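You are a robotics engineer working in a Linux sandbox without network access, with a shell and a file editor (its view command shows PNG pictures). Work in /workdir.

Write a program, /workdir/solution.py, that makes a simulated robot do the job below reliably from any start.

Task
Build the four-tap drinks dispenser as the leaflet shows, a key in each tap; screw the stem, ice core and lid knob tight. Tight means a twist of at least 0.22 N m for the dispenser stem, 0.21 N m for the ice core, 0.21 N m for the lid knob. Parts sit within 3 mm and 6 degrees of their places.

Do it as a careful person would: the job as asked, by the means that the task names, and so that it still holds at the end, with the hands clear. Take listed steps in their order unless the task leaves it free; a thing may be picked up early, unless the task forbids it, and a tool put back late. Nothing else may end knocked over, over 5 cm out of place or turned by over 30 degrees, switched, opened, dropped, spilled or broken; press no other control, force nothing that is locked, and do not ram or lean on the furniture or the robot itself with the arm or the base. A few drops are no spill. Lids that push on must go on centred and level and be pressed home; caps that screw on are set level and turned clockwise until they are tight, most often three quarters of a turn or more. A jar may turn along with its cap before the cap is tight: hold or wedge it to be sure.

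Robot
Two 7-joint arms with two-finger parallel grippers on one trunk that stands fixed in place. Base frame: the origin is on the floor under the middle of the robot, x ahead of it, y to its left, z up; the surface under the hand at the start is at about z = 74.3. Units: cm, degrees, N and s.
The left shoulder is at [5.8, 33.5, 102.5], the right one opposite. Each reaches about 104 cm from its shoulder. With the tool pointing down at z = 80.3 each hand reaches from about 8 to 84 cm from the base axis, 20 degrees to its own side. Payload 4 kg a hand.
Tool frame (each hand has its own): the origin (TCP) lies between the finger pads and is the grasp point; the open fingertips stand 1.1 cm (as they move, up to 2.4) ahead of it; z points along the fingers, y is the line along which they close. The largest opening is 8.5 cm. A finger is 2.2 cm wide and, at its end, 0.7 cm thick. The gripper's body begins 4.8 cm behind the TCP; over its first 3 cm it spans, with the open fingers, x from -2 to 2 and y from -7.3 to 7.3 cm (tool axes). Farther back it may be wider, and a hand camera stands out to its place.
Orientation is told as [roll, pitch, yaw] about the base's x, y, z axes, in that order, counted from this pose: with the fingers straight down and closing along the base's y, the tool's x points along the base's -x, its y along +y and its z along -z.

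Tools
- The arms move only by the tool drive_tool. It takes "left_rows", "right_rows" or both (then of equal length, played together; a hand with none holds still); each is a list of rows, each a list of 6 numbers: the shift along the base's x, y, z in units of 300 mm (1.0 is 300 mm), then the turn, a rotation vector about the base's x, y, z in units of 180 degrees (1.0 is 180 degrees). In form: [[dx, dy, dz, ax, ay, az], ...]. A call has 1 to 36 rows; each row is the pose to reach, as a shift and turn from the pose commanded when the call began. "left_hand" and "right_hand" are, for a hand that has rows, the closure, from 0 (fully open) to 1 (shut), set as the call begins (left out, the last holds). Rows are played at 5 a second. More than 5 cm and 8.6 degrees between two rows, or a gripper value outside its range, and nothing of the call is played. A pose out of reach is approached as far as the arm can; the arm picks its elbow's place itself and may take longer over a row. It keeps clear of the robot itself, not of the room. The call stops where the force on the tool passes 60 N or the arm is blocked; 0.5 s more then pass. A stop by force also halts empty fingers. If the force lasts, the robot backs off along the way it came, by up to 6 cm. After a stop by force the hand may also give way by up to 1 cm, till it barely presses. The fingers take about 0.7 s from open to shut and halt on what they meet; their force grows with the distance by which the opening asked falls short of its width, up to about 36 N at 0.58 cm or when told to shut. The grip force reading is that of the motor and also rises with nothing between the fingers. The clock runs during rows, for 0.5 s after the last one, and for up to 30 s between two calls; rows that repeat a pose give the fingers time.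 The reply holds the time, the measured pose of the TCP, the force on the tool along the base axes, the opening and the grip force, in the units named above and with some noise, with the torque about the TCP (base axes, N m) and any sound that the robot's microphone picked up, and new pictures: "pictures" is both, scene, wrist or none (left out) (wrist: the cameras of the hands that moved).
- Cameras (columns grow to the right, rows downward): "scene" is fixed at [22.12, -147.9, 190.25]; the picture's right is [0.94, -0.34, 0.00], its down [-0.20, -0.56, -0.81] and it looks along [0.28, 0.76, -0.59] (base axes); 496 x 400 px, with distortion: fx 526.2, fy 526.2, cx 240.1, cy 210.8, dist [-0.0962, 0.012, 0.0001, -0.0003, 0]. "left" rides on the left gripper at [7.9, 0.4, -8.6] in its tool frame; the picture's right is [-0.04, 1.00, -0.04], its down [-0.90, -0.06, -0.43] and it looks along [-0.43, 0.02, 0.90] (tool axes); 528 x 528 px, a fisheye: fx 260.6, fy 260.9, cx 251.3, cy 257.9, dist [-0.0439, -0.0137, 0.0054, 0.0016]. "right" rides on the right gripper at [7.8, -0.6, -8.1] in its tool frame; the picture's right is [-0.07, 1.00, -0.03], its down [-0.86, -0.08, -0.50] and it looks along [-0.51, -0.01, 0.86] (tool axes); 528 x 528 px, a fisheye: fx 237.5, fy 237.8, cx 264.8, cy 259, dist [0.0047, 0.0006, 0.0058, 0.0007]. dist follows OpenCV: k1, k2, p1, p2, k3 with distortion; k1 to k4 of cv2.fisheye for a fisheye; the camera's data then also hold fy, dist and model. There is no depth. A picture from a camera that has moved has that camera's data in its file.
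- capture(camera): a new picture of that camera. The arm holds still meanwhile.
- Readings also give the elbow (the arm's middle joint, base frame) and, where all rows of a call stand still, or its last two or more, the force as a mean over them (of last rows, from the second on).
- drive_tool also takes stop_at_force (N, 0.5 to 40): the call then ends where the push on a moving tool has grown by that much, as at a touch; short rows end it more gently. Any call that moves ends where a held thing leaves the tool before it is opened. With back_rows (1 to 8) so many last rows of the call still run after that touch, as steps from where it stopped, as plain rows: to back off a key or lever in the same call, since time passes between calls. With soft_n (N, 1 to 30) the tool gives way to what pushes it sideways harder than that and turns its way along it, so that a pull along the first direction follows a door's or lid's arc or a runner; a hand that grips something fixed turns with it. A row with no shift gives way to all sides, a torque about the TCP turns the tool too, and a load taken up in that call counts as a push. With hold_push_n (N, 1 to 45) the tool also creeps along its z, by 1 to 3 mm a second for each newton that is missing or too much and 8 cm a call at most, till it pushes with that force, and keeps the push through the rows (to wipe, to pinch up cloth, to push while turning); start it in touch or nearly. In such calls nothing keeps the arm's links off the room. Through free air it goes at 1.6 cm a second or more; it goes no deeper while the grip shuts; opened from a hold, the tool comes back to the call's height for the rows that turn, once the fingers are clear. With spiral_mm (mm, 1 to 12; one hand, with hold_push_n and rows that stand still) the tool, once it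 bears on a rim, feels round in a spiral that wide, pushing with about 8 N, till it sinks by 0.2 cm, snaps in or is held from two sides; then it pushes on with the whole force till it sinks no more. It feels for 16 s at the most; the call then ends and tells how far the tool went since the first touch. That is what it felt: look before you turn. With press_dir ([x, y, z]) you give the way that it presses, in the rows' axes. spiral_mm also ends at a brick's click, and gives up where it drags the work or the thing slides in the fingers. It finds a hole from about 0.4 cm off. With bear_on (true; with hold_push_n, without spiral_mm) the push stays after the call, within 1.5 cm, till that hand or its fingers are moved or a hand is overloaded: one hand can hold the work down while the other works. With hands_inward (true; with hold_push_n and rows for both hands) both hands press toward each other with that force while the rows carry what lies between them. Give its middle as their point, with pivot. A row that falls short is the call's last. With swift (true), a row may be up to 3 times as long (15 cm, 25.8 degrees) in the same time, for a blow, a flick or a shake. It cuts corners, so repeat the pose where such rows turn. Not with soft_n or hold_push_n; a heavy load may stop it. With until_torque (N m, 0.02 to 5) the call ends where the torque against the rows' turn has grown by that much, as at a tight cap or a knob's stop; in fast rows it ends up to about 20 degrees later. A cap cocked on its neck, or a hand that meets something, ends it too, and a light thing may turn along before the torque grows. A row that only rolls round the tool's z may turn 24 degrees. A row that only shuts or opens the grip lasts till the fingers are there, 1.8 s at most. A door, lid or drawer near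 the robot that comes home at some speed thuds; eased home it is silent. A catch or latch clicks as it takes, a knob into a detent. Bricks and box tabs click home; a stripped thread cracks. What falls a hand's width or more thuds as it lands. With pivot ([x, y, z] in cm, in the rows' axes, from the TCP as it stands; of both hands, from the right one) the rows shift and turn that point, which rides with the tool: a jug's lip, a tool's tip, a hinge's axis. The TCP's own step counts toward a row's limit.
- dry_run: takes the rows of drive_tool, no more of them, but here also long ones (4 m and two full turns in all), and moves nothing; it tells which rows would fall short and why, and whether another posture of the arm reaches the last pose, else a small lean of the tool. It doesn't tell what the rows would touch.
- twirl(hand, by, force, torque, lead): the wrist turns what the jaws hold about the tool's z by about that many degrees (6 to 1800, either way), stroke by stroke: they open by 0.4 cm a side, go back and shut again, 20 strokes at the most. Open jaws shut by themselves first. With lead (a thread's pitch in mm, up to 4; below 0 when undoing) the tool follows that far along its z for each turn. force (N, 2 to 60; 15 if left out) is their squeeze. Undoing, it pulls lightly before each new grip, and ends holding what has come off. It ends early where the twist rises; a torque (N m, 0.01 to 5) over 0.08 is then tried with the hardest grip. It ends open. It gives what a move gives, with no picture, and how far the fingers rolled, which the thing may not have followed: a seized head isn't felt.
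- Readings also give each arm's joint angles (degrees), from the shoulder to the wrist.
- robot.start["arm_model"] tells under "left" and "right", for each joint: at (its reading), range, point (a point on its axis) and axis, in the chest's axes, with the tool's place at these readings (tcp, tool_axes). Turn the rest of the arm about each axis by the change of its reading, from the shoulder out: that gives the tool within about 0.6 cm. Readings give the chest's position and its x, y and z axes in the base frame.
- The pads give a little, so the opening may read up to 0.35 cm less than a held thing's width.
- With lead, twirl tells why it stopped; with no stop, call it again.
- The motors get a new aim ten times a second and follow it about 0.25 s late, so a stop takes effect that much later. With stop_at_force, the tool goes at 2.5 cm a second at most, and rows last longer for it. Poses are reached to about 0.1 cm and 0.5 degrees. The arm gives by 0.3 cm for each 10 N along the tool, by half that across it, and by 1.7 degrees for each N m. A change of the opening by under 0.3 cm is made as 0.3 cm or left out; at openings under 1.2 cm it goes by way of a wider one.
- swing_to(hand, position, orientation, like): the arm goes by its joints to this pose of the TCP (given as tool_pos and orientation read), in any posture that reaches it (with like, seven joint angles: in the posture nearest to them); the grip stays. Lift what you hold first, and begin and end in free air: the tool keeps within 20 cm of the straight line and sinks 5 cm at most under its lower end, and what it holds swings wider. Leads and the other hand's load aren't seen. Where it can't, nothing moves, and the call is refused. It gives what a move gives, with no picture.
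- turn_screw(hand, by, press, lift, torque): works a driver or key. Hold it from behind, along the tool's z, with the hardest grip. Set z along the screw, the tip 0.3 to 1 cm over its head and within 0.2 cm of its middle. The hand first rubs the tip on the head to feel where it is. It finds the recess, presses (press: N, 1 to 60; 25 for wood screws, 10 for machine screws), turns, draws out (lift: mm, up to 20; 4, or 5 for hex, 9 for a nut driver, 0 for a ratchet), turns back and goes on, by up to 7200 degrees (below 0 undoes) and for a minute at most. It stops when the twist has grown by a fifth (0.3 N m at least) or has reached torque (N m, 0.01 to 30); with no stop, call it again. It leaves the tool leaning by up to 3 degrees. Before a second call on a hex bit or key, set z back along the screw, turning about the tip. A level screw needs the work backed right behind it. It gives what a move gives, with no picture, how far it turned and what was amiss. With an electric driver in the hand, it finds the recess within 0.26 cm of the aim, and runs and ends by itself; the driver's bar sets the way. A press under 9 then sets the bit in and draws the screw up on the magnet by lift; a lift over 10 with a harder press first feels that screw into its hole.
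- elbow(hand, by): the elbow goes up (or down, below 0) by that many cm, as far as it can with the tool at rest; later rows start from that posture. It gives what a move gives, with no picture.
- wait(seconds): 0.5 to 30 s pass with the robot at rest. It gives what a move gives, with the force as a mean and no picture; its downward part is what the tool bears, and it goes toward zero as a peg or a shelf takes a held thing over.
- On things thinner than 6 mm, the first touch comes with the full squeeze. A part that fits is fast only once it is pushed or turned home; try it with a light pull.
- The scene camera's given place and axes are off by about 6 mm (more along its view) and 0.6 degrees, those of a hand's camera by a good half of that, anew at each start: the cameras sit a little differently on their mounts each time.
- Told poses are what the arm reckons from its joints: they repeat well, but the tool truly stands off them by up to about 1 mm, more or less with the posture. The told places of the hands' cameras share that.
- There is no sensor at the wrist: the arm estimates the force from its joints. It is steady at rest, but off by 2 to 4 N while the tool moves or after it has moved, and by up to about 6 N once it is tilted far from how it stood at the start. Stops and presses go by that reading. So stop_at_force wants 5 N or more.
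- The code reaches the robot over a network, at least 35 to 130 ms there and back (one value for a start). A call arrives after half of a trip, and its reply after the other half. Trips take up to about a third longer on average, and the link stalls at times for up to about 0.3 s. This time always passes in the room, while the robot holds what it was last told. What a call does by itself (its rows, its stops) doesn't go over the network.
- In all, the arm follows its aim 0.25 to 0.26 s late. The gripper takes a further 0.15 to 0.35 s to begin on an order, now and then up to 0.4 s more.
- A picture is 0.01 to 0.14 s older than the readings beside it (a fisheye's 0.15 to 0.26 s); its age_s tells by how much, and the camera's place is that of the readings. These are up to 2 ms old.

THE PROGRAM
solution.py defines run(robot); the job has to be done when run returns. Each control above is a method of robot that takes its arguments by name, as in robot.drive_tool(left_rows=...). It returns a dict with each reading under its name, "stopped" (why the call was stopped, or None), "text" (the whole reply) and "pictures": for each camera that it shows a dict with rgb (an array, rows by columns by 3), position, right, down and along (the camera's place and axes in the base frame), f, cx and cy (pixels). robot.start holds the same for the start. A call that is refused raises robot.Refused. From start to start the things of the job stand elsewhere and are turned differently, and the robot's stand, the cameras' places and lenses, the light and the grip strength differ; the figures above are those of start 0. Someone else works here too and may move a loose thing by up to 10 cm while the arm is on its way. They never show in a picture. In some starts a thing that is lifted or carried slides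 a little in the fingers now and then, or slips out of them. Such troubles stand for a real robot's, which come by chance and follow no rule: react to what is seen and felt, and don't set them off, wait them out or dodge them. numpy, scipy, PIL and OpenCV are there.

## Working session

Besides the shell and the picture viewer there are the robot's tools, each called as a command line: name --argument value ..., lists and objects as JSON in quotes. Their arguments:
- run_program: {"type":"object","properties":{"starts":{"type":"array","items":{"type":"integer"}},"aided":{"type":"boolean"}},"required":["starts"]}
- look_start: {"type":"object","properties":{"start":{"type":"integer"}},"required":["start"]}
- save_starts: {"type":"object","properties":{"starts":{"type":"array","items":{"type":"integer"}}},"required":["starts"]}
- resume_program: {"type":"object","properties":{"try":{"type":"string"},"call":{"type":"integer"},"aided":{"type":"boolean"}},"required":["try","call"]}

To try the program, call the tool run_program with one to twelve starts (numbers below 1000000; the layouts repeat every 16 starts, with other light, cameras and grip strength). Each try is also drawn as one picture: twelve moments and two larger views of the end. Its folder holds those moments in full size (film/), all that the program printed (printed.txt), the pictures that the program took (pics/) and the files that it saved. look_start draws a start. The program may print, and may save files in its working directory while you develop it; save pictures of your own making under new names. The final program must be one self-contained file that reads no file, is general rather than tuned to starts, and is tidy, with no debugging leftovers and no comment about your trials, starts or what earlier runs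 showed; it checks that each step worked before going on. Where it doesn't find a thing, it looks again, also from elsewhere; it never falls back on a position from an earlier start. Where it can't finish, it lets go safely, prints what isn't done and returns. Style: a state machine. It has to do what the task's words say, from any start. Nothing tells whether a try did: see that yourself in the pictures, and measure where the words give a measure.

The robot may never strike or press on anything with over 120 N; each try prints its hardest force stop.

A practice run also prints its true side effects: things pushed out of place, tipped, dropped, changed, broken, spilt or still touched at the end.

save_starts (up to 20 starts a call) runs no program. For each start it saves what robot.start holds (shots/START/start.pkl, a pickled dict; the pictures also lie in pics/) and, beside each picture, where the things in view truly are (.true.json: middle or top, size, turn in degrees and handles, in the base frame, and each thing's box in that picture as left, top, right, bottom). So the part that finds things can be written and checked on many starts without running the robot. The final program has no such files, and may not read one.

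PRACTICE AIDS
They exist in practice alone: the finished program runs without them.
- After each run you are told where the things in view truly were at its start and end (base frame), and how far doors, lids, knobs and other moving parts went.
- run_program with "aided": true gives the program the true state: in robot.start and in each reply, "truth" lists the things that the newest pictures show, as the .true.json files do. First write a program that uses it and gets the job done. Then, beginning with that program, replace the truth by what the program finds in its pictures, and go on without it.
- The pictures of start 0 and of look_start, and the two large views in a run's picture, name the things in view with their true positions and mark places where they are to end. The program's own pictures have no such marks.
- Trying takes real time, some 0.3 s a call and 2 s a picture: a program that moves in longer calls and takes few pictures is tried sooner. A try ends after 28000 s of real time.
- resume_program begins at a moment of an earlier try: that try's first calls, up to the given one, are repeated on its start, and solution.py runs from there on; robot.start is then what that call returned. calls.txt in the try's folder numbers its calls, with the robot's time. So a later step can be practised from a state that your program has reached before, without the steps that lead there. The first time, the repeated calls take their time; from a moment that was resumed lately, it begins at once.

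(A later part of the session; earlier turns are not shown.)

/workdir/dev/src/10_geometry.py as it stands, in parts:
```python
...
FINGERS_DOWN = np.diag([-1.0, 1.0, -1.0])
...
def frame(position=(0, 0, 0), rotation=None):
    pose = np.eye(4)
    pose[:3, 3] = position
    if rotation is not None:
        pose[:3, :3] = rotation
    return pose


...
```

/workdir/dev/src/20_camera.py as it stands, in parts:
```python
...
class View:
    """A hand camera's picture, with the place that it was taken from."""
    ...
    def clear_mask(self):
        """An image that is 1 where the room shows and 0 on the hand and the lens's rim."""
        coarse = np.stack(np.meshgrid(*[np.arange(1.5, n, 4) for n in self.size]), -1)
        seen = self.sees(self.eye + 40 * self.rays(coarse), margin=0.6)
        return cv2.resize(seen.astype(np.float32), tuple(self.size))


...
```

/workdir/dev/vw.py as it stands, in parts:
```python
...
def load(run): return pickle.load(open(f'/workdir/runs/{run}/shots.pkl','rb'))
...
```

run_program --starts '[0,1,2,3,4,5,6,7]' --aided true

```text
start 0: the program ran to its end; ended at 12 s after 4 calls; force stops 0; side effects: none; picture: runs/012_start0/film.png
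truly, at the start (base frame, cm): dispenser foot middle [71.3, -7.8, 77.0], turned -114.0 degrees; drip pan middle [75.3, -27.5, 75.1], turned -90.0 degrees; drip grid middle [73.2, 10.8, 75.4], turned -111.0 degrees; tap ring middle [68.2, 26.7, 76.1], turned -47.0 degrees; tap key middle [55.8, -26.0, 76.5], turned -32.0 degrees; tap key middle [56.0, -30.2, 76.5], turned -13.0 degrees; tap key middle [56.1, -34.5, 76.5], turned -8.0 degrees; tap key middle [56.2, -38.8, 76.5], turned -117.0 degrees; rubber seal middle [58.3, -7.2, 75.7], turned 108.0 degrees; glass globe middle [85.3, 32.3, 78.3], turned -62.0 degrees; strainer ring middle [67.7, -49.6, 75.1], turned -69.0 degrees; dispenser lid middle [80.6, -48.7, 76.2], turned -85.0 degrees; dispenser stem middle [55.2, 10.4, 80.1], turned -95.0 degrees; ice core middle [62.8, -38.5, 80.3], turned -95.0 degrees; lid knob middle [61.7, -29.6, 75.8], turned -93.0 degrees; key block middle [56.0, -32.4, 75.2], turned -88.0 degrees
truly, at the end (base frame, cm): dispenser foot middle [71.3, -7.8, 77.0], turned -114.0 degrees; drip pan middle [75.3, -27.5, 75.1], turned -90.0 degrees; drip grid middle [73.2, 10.8, 75.4], turned -111.0 degrees; tap ring middle [68.2, 26.7, 76.1], turned -47.0 degrees; tap key middle [55.8, -26.0, 76.5], turned -32.0 degrees; tap key middle [56.0, -30.2, 76.5], turned -13.0 degrees; tap key middle [56.1, -34.5, 76.5], turned -8.0 degrees; tap key middle [56.2, -38.8, 76.5], turned -117.0 degrees; rubber seal middle [58.3, -7.2, 75.7], turned 108.0 degrees; glass globe middle [85.3, 32.3, 78.3], turned -62.0 degrees; strainer ring middle [67.7, -49.6, 75.1], turned -69.0 degrees; dispenser lid middle [80.6, -48.7, 76.2], turned -85.0 degrees; dispenser stem middle [55.2, 10.4, 80.1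], turned -95.0 degrees; ice core middle [62.8, -38.5, 80.3], turned -95.0 degrees; lid knob middle [61.7, -29.6, 75.8], turned -93.0 degrees; seal rest middle [58.3, -7.2, 74.9], turned -85.0 degrees

start 1: the program ran to its end; ended at 12 s after 4 calls; force stops 0; side effects: none; picture: runs/012_start1/film.png
truly, at the start (base frame, cm): dispenser foot middle [67.6, -15.4, 77.2], turned -114.0 degrees; drip pan middle [80.2, 8.4, 75.1], turned -107.0 degrees; drip grid middle [77.3, -29.6, 75.5], turned -92.0 degrees; tap ring middle [63.2, 21.5, 76.2], turned -39.0 degrees; tap key middle [55.8, -26.4, 76.6], turned -33.0 degrees; tap key middle [56.5, -30.8, 76.6], turned -75.0 degrees; tap key middle [57.3, -35.2, 76.6], turned -147.0 degrees; tap key middle [58.1, -39.6, 76.6], turned 35.0 degrees; rubber seal middle [53.6, -0.9, 75.7], turned -86.0 degrees; glass globe middle [88.5, 25.6, 78.6], turned -67.0 degrees; strainer ring middle [60.9, -54.1, 75.1], turned -74.0 degrees; dispenser lid middle [77.5, -51.6, 76.3], turned -92.0 degrees; dispenser stem middle [64.3, 4.9, 80.3], turned -93.0 degrees; ice core middle [67.2, -41.3, 80.5], turned -65.0 degrees; lid knob middle [63.6, -29.5, 75.9], turned -88.0 degrees; key block middle [56.9, -33.0, 75.2], turned -80.0 degrees
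truly, at the end (base frame, cm): dispenser foot middle [67.6, -15.4, 77.2], turned -114.0 degrees; drip pan middle [80.2, 8.4, 75.1], turned -107.0 degrees; drip grid middle [77.3, -29.6, 75.5], turned -92.0 degrees; tap ring middle [63.2, 21.5, 76.2], turned -39.0 degrees; tap key middle [55.8, -26.4, 76.6], turned -33.0 degrees; tap key middle [56.5, -30.8, 76.6], turned -75.0 degrees; tap key middle [57.3, -35.2, 76.6], turned -147.0 degrees; tap key middle [58.1, -39.6, 76.6], turned 35.0 degrees; rubber seal middle [53.6, -0.9, 75.7], turned -86.0 degrees; glass globe middle [88.5, 25.6, 78.6], turned -67.0 degrees; strainer ring middle [60.9, -54.1, 75.1], turned -74.0 degrees; dispenser lid middle [77.5, -51.6, 76.3], turned -92.0 degrees; dispenser stem middle [64.3, 4.9, 80.3], turned -93.0 degrees; ice core middle [67.2, -41.3, 80.5], turned -65.0 degrees; lid knob middle [63.6, -29.5, 75.9], turned -88.0 degrees; seal rest middle [54.1, -0.7, 74.9], turned -91.0 degrees

start 2: the program ran to its end; ended at 12 s after 4 calls; force stops 0; side effects: none; picture: runs/012_start2/film.png
truly, at the start (base frame, cm): dispenser foot middle [70.6, -26.4, 76.7], turned -80.0 degrees; drip pan middle [83.8, -6.2, 74.8], turned -98.0 degrees; drip grid middle [70.2, -45.9, 75.1], turned -101.0 degrees; tap ring middle [72.3, 6.8, 75.8], turned -49.0 degrees; tap key middle [53.8, -40.1, 76.2], turned 64.0 degrees; tap key middle [53.0, -44.2, 76.2], turned 19.0 degrees; tap key middle [52.2, -48.3, 76.2], turned -17.0 degrees; tap key middle [51.4, -52.4, 76.2], turned -10.0 degrees; rubber seal middle [54.9, -15.7, 75.3], turned 103.0 degrees; glass globe middle [86.3, 10.3, 78.0], turned -87.0 degrees; strainer ring middle [57.9, -65.6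, 74.8], turned -94.0 degrees; dispenser lid middle [72.0, -67.2, 75.8], turned -126.0 degrees; dispenser stem middle [68.1, -11.0, 79.7], turned -121.0 degrees; ice core middle [57.1, -48.7, 79.9], turned -76.0 degrees; lid knob middle [50.8, -32.0, 75.5], turned -114.0 degrees; seal rest middle [55.0, -15.9, 74.5], turned -84.0 degrees
truly, at the end (base frame, cm): dispenser foot middle [70.6, -26.4, 76.7], turned -80.0 degrees; drip pan middle [83.8, -6.2, 74.8], turned -98.0 degrees; drip grid middle [70.2, -45.9, 75.1], turned -101.0 degrees; tap ring middle [72.3, 6.8, 75.8], turned -49.0 degrees; tap key middle [53.8, -40.1, 76.2], turned 64.0 degrees; tap key middle [53.0, -44.2, 76.2], turned 19.0 degrees; tap key middle [52.2, -48.3, 76.2], turned -17.0 degrees; tap key middle [51.4, -52.4, 76.2], turned -10.0 degrees; rubber seal middle [54.9, -15.7, 75.3], turned 103.0 degrees; glass globe middle [86.3, 10.3, 78.0], turned -87.0 degrees; strainer ring middle [57.9, -65.6, 74.8], turned -94.0 degrees; dispenser lid middle [72.0, -67.2, 75.8], turned -126.0 degrees; dispenser stem middle [68.1, -11.0, 79.7], turned -121.0 degrees; ice core middle [57.1, -48.7, 79.9], turned -76.0 degrees; lid knob middle [50.8, -32.0, 75.5], turned -114.0 degrees; key block middle [52.6, -46.2, 74.9], turned -101.0 degrees

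start 3: the program ran to its end; ended at 12 s after 4 calls; force stops 0; side effects: none; picture: runs/012_start3/film.png
truly, at the start (base frame, cm): dispenser foot middle [72.2, -22.4, 76.4], turned -59.0 degrees; drip pan middle [85.5, -1.6, 74.5], turned -67.0 degrees; drip grid middle [76.8, -42.6, 74.9], turned -104.0 degrees; tap ring middle [66.3, 19.2, 75.5], turned -74.0 degrees; tap key middle [56.3, -37.2, 75.9], turned 65.0 degrees; tap key middle [55.7, -41.3, 75.9], turned -26.0 degrees; tap key middle [55.2, -45.5, 75.9], turned 173.0 degrees; tap key middle [54.6, -49.6, 75.9], turned 24.0 degrees; rubber seal middle [60.6, -3.7, 75.0], turned 52.0 degrees; glass globe middle [91.6, 18.7, 77.7], turned -140.0 degrees; strainer ring middle [57.8, -57.5, 74.5], turned -86.0 degrees; dispenser lid middle [74.6, -61.4, 75.6], turned -102.0 degrees; dispenser stem middle [68.9, -4.8, 79.4], turned -139.0 degrees; ice core middle [63.9, -47.6, 79.6], turned -120.0 degrees; lid knob middle [63.2, -40.1, 75.3], turned -104.0 degrees; key block middle [55.4, -43.4, 74.6], turned -98.0 degrees
truly, at the end (base frame, cm): dispenser foot middle [72.2, -22.4, 76.4], turned -59.0 degrees; drip pan middle [85.5, -1.6, 74.5], turned -67.0 degrees; drip grid middle [76.8, -42.6, 74.9], turned -104.0 degrees; tap ring middle [66.3, 19.2, 75.5], turned -74.0 degrees; tap key middle [56.3, -37.2, 75.9], turned 65.0 degrees; tap key middle [55.7, -41.3, 75.9], turned -26.0 degrees; tap key middle [55.2, -45.5, 75.9], turned 173.0 degrees; tap key middle [54.6, -49.6, 75.9], turned 24.0 degrees; rubber seal middle [60.6, -3.7, 75.0], turned 52.0 degrees; glass globe middle [91.6, 18.7, 77.7], turned -140.0 degrees; strainer ring middle [57.8, -57.5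, 74.5], turned -86.0 degrees; dispenser lid middle [74.6, -61.4, 75.6], turned -102.0 degrees; dispenser stem middle [68.9, -4.8, 79.4], turned -139.0 degrees; ice core middle [63.9, -47.6, 79.6], turned -120.0 degrees; lid knob middle [63.2, -40.1, 75.3], turned -104.0 degrees; key block middle [55.4, -43.4, 74.6], turned -98.0 degrees

start 4: the program ran to its end; ended at 12 s after 4 calls; force stops 0; side effects: none; picture: runs/012_start4/film.png
truly, at the start (base frame, cm): dispenser foot middle [74.2, -16.2, 77.3], turned -76.0 degrees; drip pan middle [87.4, 4.6, 75.3], turned -88.0 degrees; drip grid middle [66.7, 21.2, 75.7], turned -94.0 degrees; tap ring middle [74.4, -32.5, 76.4], turned -57.0 degrees; tap key middle [53.9, -22.1, 76.8], turned 174.0 degrees; tap key middle [54.4, -26.5, 76.8], turned -87.0 degrees; tap key middle [54.9, -30.9, 76.8], turned 76.0 degrees; tap key middle [55.5, -35.3, 76.8], turned -109.0 degrees; rubber seal middle [55.8, -0.1, 75.8], turned 50.0 degrees; glass globe middle [90.6, 26.2, 78.7], turned -91.0 degrees; strainer ring middle [63.1, -48.1, 75.3], turned -85.0 degrees; dispenser lid middle [77.9, -47.6, 76.4], turned -72.0 degrees; dispenser stem middle [63.7, -0.4, 80.5], turned -100.0 degrees; ice core middle [63.4, -37.9, 80.7], turned -94.0 degrees; lid knob middle [61.1, -25.4, 76.1], turned -43.0 degrees; seal rest middle [55.8, -0.1, 75.1], turned -130.0 degrees
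truly, at the end (base frame, cm): dispenser foot middle [74.2, -16.2, 77.3], turned -76.0 degrees; drip pan middle [87.4, 4.6, 75.3], turned -88.0 degrees; drip grid middle [66.7, 21.2, 75.7], turned -94.0 degrees; tap ring middle [74.4, -32.5, 76.4], turned -57.0 degrees; tap key middle [53.9, -22.1, 76.8], turned 174.0 degrees; tap key middle [54.4, -26.5, 76.8], turned -87.0 degrees; tap key middle [54.9, -30.9, 76.8], turned 76.0 degrees; tap key middle [55.5, -35.3, 76.8], turned -109.0 degrees; rubber seal middle [55.8, -0.1, 75.8], turned 50.0 degrees; glass globe middle [90.6, 26.2, 78.7], turned -91.0 degrees; strainer ring middle [63.1, -48.1, 75.3], turned -85.0 degrees; dispenser lid middle [77.9, -47.6, 76.4], turned -72.0 degrees; dispenser stem middle [63.7, -0.4, 80.5], turned -100.0 degrees; ice core middle [63.4, -37.9, 80.7], turned -94.0 degrees; lid knob middle [61.1, -25.4, 76.1], turned -43.0 degrees; seal rest middle [55.8, -0.1, 75.1], turned -130.0 degrees

start 5: the program ran to its end; ended at 12 s after 4 calls; force stops 0; side effects: none; picture: runs/012_start5/film.png
truly, at the start (base frame, cm): dispenser foot middle [75.6, -14.2, 76.5], turned -90.0 degrees; drip pan middle [80.4, 3.4, 74.5], turned -102.0 degrees; drip grid middle [72.1, -35.5, 74.9], turned -71.0 degrees; tap ring middle [67.3, 15.4, 75.5], turned -67.0 degrees; tap key middle [50.9, -30.7, 75.9], turned -79.0 degrees; tap key middle [50.6, -35.0, 75.9], turned -1.0 degrees; tap key middle [50.3, -39.3, 75.9], turned -157.0 degrees; tap key middle [49.9, -43.6, 75.9], turned 95.0 degrees; rubber seal middle [62.2, -16.0, 75.1], turned -69.0 degrees; glass globe middle [91.3, 17.2, 77.8], turned -89.0 degrees; strainer ring middle [49.6, -55.0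, 74.5], turned -142.0 degrees; dispenser lid middle [74.7, -53.9, 75.6], turned -84.0 degrees; dispenser stem middle [58.5, 4.8, 79.5], turned -122.0 degrees; ice core middle [58.4, -41.3, 79.7], turned -91.0 degrees; lid knob middle [58.0, -22.1, 75.2], turned -94.0 degrees; key block middle [50.4, -37.1, 74.6], turned -94.0 degrees
truly, at the end (base frame, cm): dispenser foot middle [75.6, -14.2, 76.5], turned -90.0 degrees; drip pan middle [80.4, 3.4, 74.5], turned -102.0 degrees; drip grid middle [72.1, -35.5, 74.9], turned -71.0 degrees; tap ring middle [67.3, 15.4, 75.5], turned -67.0 degrees; tap key middle [50.9, -30.7, 75.9], turned -79.0 degrees; tap key middle [50.6, -35.0, 75.9], turned -1.0 degrees; tap key middle [50.3, -39.3, 75.9], turned -157.0 degrees; tap key middle [49.9, -43.6, 75.9], turned 95.0 degrees; rubber seal middle [62.2, -16.0, 75.1], turned -69.0 degrees; glass globe middle [91.3, 17.2, 77.8], turned -89.0 degrees; strainer ring middle [49.6, -55.0, 74.5], turned -142.0 degrees; dispenser lid middle [74.7, -53.9, 75.6], turned -84.0 degrees; dispenser stem middle [58.5, 4.8, 79.5], turned -122.0 degrees; ice core middle [58.4, -41.3, 79.7], turned -91.0 degrees; lid knob middle [58.0, -22.1, 75.2], turned -94.0 degrees; key block middle [50.4, -37.1, 74.6], turned -94.0 degrees

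start 6: the program crashed; ended at 2 s after 2 calls; force stops 0; side effects: none; picture: runs/012_start6/film.png
truly, at the start (base frame, cm): dispenser foot middle [66.3, -27.9, 76.8], turned -64.0 degrees; drip pan middle [84.1, -6.8, 74.9], turned -109.0 degrees; drip grid middle [69.3, -48.7, 75.2], turned -86.0 degrees; tap ring middle [71.7, 9.2, 75.9], turned -48.0 degrees; tap key middle [54.0, -34.9, 76.3], turned -80.0 degrees; tap key middle [53.1, -39.0, 76.3], turned -136.0 degrees; tap key middle [52.1, -43.1, 76.3], turned -77.0 degrees; tap key middle [51.2, -47.3, 76.3], turned -49.0 degrees; rubber seal middle [69.6, -15.0, 75.5], turned -106.0 degrees; glass globe middle [90.9, 9.0, 78.1], turned -75.0 degrees; strainer ring middle [56.6, -59.4, 74.9], turned -81.0 degrees; dispenser lid middle [69.3, -64.1, 75.9], turned -85.0 degrees; dispenser stem middle [65.7, -4.3, 79.8], turned -109.0 degrees; ice core middle [57.8, -49.1, 80.0], turned -106.0 degrees; lid knob middle [59.4, -44.6, 75.6], turned -134.0 degrees; key block middle [52.6, -41.1, 75.0], turned -103.0 degrees
truly, at the end (base frame, cm): dispenser foot middle [66.3, -27.9, 76.8], turned -64.0 degrees; drip pan middle [84.1, -6.8, 74.9], turned -109.0 degrees; drip grid middle [69.3, -48.7, 75.2], turned -86.0 degrees; tap ring middle [71.7, 9.2, 75.9], turned -48.0 degrees; tap key middle [54.0, -34.9, 76.3], turned -80.0 degrees; tap key middle [53.1, -39.0, 76.3], turned -136.0 degrees; tap key middle [52.1, -43.1, 76.3], turned -77.0 degrees; tap key middle [51.2, -47.3, 76.3], turned -49.0 degrees; rubber seal middle [69.6, -15.0, 75.5], turned -106.0 degrees; glass globe middle [90.9, 9.0, 78.1], turned -75.0 degrees; strainer ring middle [56.6, -59.4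, 74.9], turned -81.0 degrees; dispenser lid middle [69.3, -64.1, 75.9], turned -85.0 degrees; dispenser stem middle [65.7, -4.3, 79.8], turned -109.0 degrees; ice core middle [57.8, -49.1, 80.0], turned -106.0 degrees; lid knob middle [59.4, -44.6, 75.6], turned -134.0 degrees; key block middle [52.6, -41.1, 75.0], turned -103.0 degrees
Traceback (most recent call last):
  File "solution.py", line 154, in run
    go('survey',left=[76,30,103,180,30],right=[76,-26,103,-180,30])
    ~~^^^^^^^^^^^^^^^^^^^^^^^^^^^^^^^^^^^^^^^^^^^^^^^^^^^^^^^^^^^^^
  File "solution.py", line 148, in go
    last=robot.drive_tool(pictures='wrist',**a)
Refused: row 1 steps farther than a row can; nothing moved

start 7: the program ran to its end; ended at 12 s after 4 calls; force stops 0; side effects: none; picture: runs/012_start7/film.png
truly, at the start (base frame, cm): dispenser foot middle [70.7, -12.2, 77.5], turned -86.0 degrees; drip pan middle [76.2, 5.4, 75.6], turned -79.0 degrees; drip grid middle [65.4, 23.0, 76.0], turned -98.0 degrees; tap ring middle [76.9, -29.8, 76.6], turned -59.0 degrees; tap key middle [57.3, -20.9, 77.0], turned 100.0 degrees; tap key middle [58.0, -25.1, 77.0], turned 107.0 degrees; tap key middle [58.7, -29.3, 77.0], turned -14.0 degrees; tap key middle [59.5, -33.6, 77.0], turned -63.0 degrees; rubber seal middle [58.1, -2.6, 76.1], turned 59.0 degrees; glass globe middle [84.8, 27.5, 78.9], turned -74.0 degrees; strainer ring middle [54.9, -44.5, 75.6], turned -58.0 degrees; dispenser lid middle [78.2, -46.4, 76.7], turned -92.0 degrees; dispenser stem middle [62.6, 9.7, 80.6], turned -94.0 degrees; ice core middle [65.2, -37.2, 80.8], turned -125.0 degrees; lid knob middle [65.9, -24.0, 76.3], turned -88.0 degrees; key block middle [58.4, -27.2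, 75.7], turned -80.0 degrees
truly, at the end (base frame, cm): dispenser foot middle [70.7, -12.2, 77.5], turned -86.0 degrees; drip pan middle [76.2, 5.4, 75.6], turned -79.0 degrees; drip grid middle [65.4, 23.0, 76.0], turned -98.0 degrees; tap ring middle [76.9, -29.8, 76.6], turned -59.0 degrees; tap key middle [57.3, -20.9, 77.0], turned 100.0 degrees; tap key middle [58.0, -25.1, 77.0], turned 107.0 degrees; tap key middle [58.7, -29.3, 77.0], turned -14.0 degrees; tap key middle [59.5, -33.6, 77.0], turned -63.0 degrees; rubber seal middle [58.1, -2.6, 76.1], turned 59.0 degrees; glass globe middle [84.8, 27.5, 78.9], turned -74.0 degrees; strainer ring middle [54.9, -44.5, 75.6], turned -58.0 degrees; dispenser lid middle [78.2, -46.4, 76.7], turned -92.0 degrees; dispenser stem middle [62.6, 9.7, 80.6], turned -94.0 degrees; ice core middle [65.2, -37.2, 80.8], turned -125.0 degrees; lid knob middle [65.9, -24.0, 76.3], turned -88.0 degrees; seal rest middle [58.3, -2.2, 75.3], turned -124.0 degrees
```

```bash
cd /workdir; ls runs; cat runs/012_start0/log.txt; for d in runs/01[2-9]*; do tail -1 $d/log.txt; done
```

```text
002_start1
003_start0
004_start0
005_start0
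006_start0
007_start0
008_start0
009_start0
010_start0
011_start0
012_start0
012_start1
012_start2
012_start3
012_start4
012_start5
012_start6
012_start7
survey l 5.5 0.0 [-19   2 -20 112  -6  38  12] 25.8 
survey r 5.5 0.0 [-16   5 -34 111  10  38 -14] 18.8 
survey l 7.7 0.0 [-1 35 -8 68 10 47 -9] 26.1 
survey r 7.7 0.0 [ -2  36 -17  67  20  49 -18] 18.8 
survey l 10.2 0.1 [ 24  40  -7  63  16  45 -21] 25.4 
survey r 10.2 0.0 [-32  40 -22  62  12  50   3] 19.1 
survey l 12.4 0.1 [ 38  16  -5  96  20  44 -39] 25.7 
survey r 12.4 0.1 [-63   8 -33 108  -8  39  26] 19.5 
survey r 12.4 0.1 [-63   8 -33 108  -8  39  26] 19.5 
survey r 12.1 0.1 [-72  10 -45 107  -3  39  21] 27.8 
survey r 12.4 0.1 [-54   7 -22 108 -12  40  30] 31.9 
survey r 12.2 0.1 [-57   8 -26 107 -10  40  28] 32.5 
survey r 12.3 0.1 [-62   8 -32 107  -9  40  27] 27.3 
survey r 12.4 0.1 [-43   7 -10 108 -15  40  32] 33.3 
survey r 2.3 11.7 [  37   60  109   85  -59  118 -175] 27.8 
survey r 12.4 0.1 [-66   9 -36 107  -7  40  25] 18.2 
```

```bash
cd /workdir && cat > dev/build.sh <<'E'
#!/bin/sh
cd /workdir && cat dev/src/*.py > dev/sol.py
E
chmod +x dev/build.sh; dev/build.sh; cat > dev/lab.py <<'E'
import sys,pickle,glob,os; sys.path.insert(0,'/workdir/dev')
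from sol import *
import sol
np.set_printoptions(precision=2,suppress=True,linewidth=200)
def shots(run): return pickle.load(open(f'/workdir/runs/{run}/shots.pkl','rb'))
def view(s,mount=np.zeros(6)):
    if 'picture' in s: return View(s['picture'],s['side'],s['tool'],s['gap'],mount)
    h=s['cam']; r=s['read']
    return View(s,h,frame(r[h+'_tool_pos'],Rotation.from_euler('xyz',r[h+'_orientation'],degrees=True).as_matrix()@FINGERS_DOWN),r[h+'_finger_gap'],mount)
def show(ims,n,name='m'):
    ims=[np.clip(i,0,255).astype(np.uint8) for i in ims]; ims=[i if i.ndim==3 else np.dstack([i]*3) for i in ims]
    h=max(i.shape[0] for i in ims); w=max(i.shape[1] for i in ims)
    ims=[cv2.copyMakeBorder(i,0,h-i.shape[0],0,w-i.shape[1],0) for i in ims]
    while len(ims)%n: ims.append(np.zeros_like(ims[0]))
    cv2.imwrite(f'/workdir/pics/{name}.png',np.vstack([np.hstack(ims[i:i+n]) for i in range(0,len(ims),n)])[...,::-1])
E
cd dev; python3 -c "
from lab import *
for s in range(16):
    st=pickle.load(open(f'../shots/{s}/start.pkl','rb')); print(s,np.round(st['left_joint angles']),np.round(st['right_joint angles']))
V=[view(s) for s in shots('012_start2')]
show([cv2.resize(v.rgb+(1-v.clear_mask())[...,None]*[0,0,60],(440,440),interpolation=cv2.INTER_AREA) for v in V],4)
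"
```

```text
0 [-20.  25. -49.  83.  19.  80. 150.] [-27.  35. -68.  87.  33.  80. 137.]
1 [ -5.  30. -41.  77.  20.  79. 145.] [-39.  40. -82.  92.  40.  83. 133.]
2 [  6.  32. -30.  74.  16.  78. 144.] [-33.  25. -59.  90.  22.  78. 151.]
3 [ 16.  23. -22.  82.   9.  77. 141.] [-32.  35. -62.  90.  31.  75. 146.]
4 [ -5.  33. -43.  80.  22.  76. 141.] [-38.  28. -72.  82.  26.  89. 147.]
5 [-17.  30. -53.  80.  24.  82. 144.] [-13.  13. -42.  90.   9.  80. 151.]
6 [ 31.  18. -16.  88.   5.  75. 133.] [  35.   29.   66.   91.  -27.   78. -146.]
7 [  9.  23. -33.  78.  12.  83. 139.] [-33.  37. -73.  91.  36.  79. 136.]
8 [ -2.  16. -34.  85.   9.  82. 147.] [ -2.  31. -39.  75.  19.  81. 144.]
9 [ 10.  20. -28.  77.   9.  86. 143.] [-38.  45. -78.  81.  44.  88. 143.]
10 [-19.  25. -49.  79.  19.  84. 150.] [-17.  32. -57.  77.  27.  85. 141.]
11 [-20.  22. -61.  88.  19.  82. 138.] [-13.  31. -50.  81.  24.  79. 142.]
12 [  2.  22. -38.  81.  13.  82. 139.] [-25.  30. -63.  80.  26.  86. 144.]
13 [ 22.  28. -20.  81.  10.  72. 136.] [-43.  30. -78.  85.  29.  89. 146.]
14 [ -8.  32. -44.  82.  22.  75. 143.] [-49.  28. -82.  86.  28.  89. 148.]
15 [ 12.  34. -25.  72.  14.  77. 144.] [-58.  30. -89.  90.  30.  90. 148.]
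```

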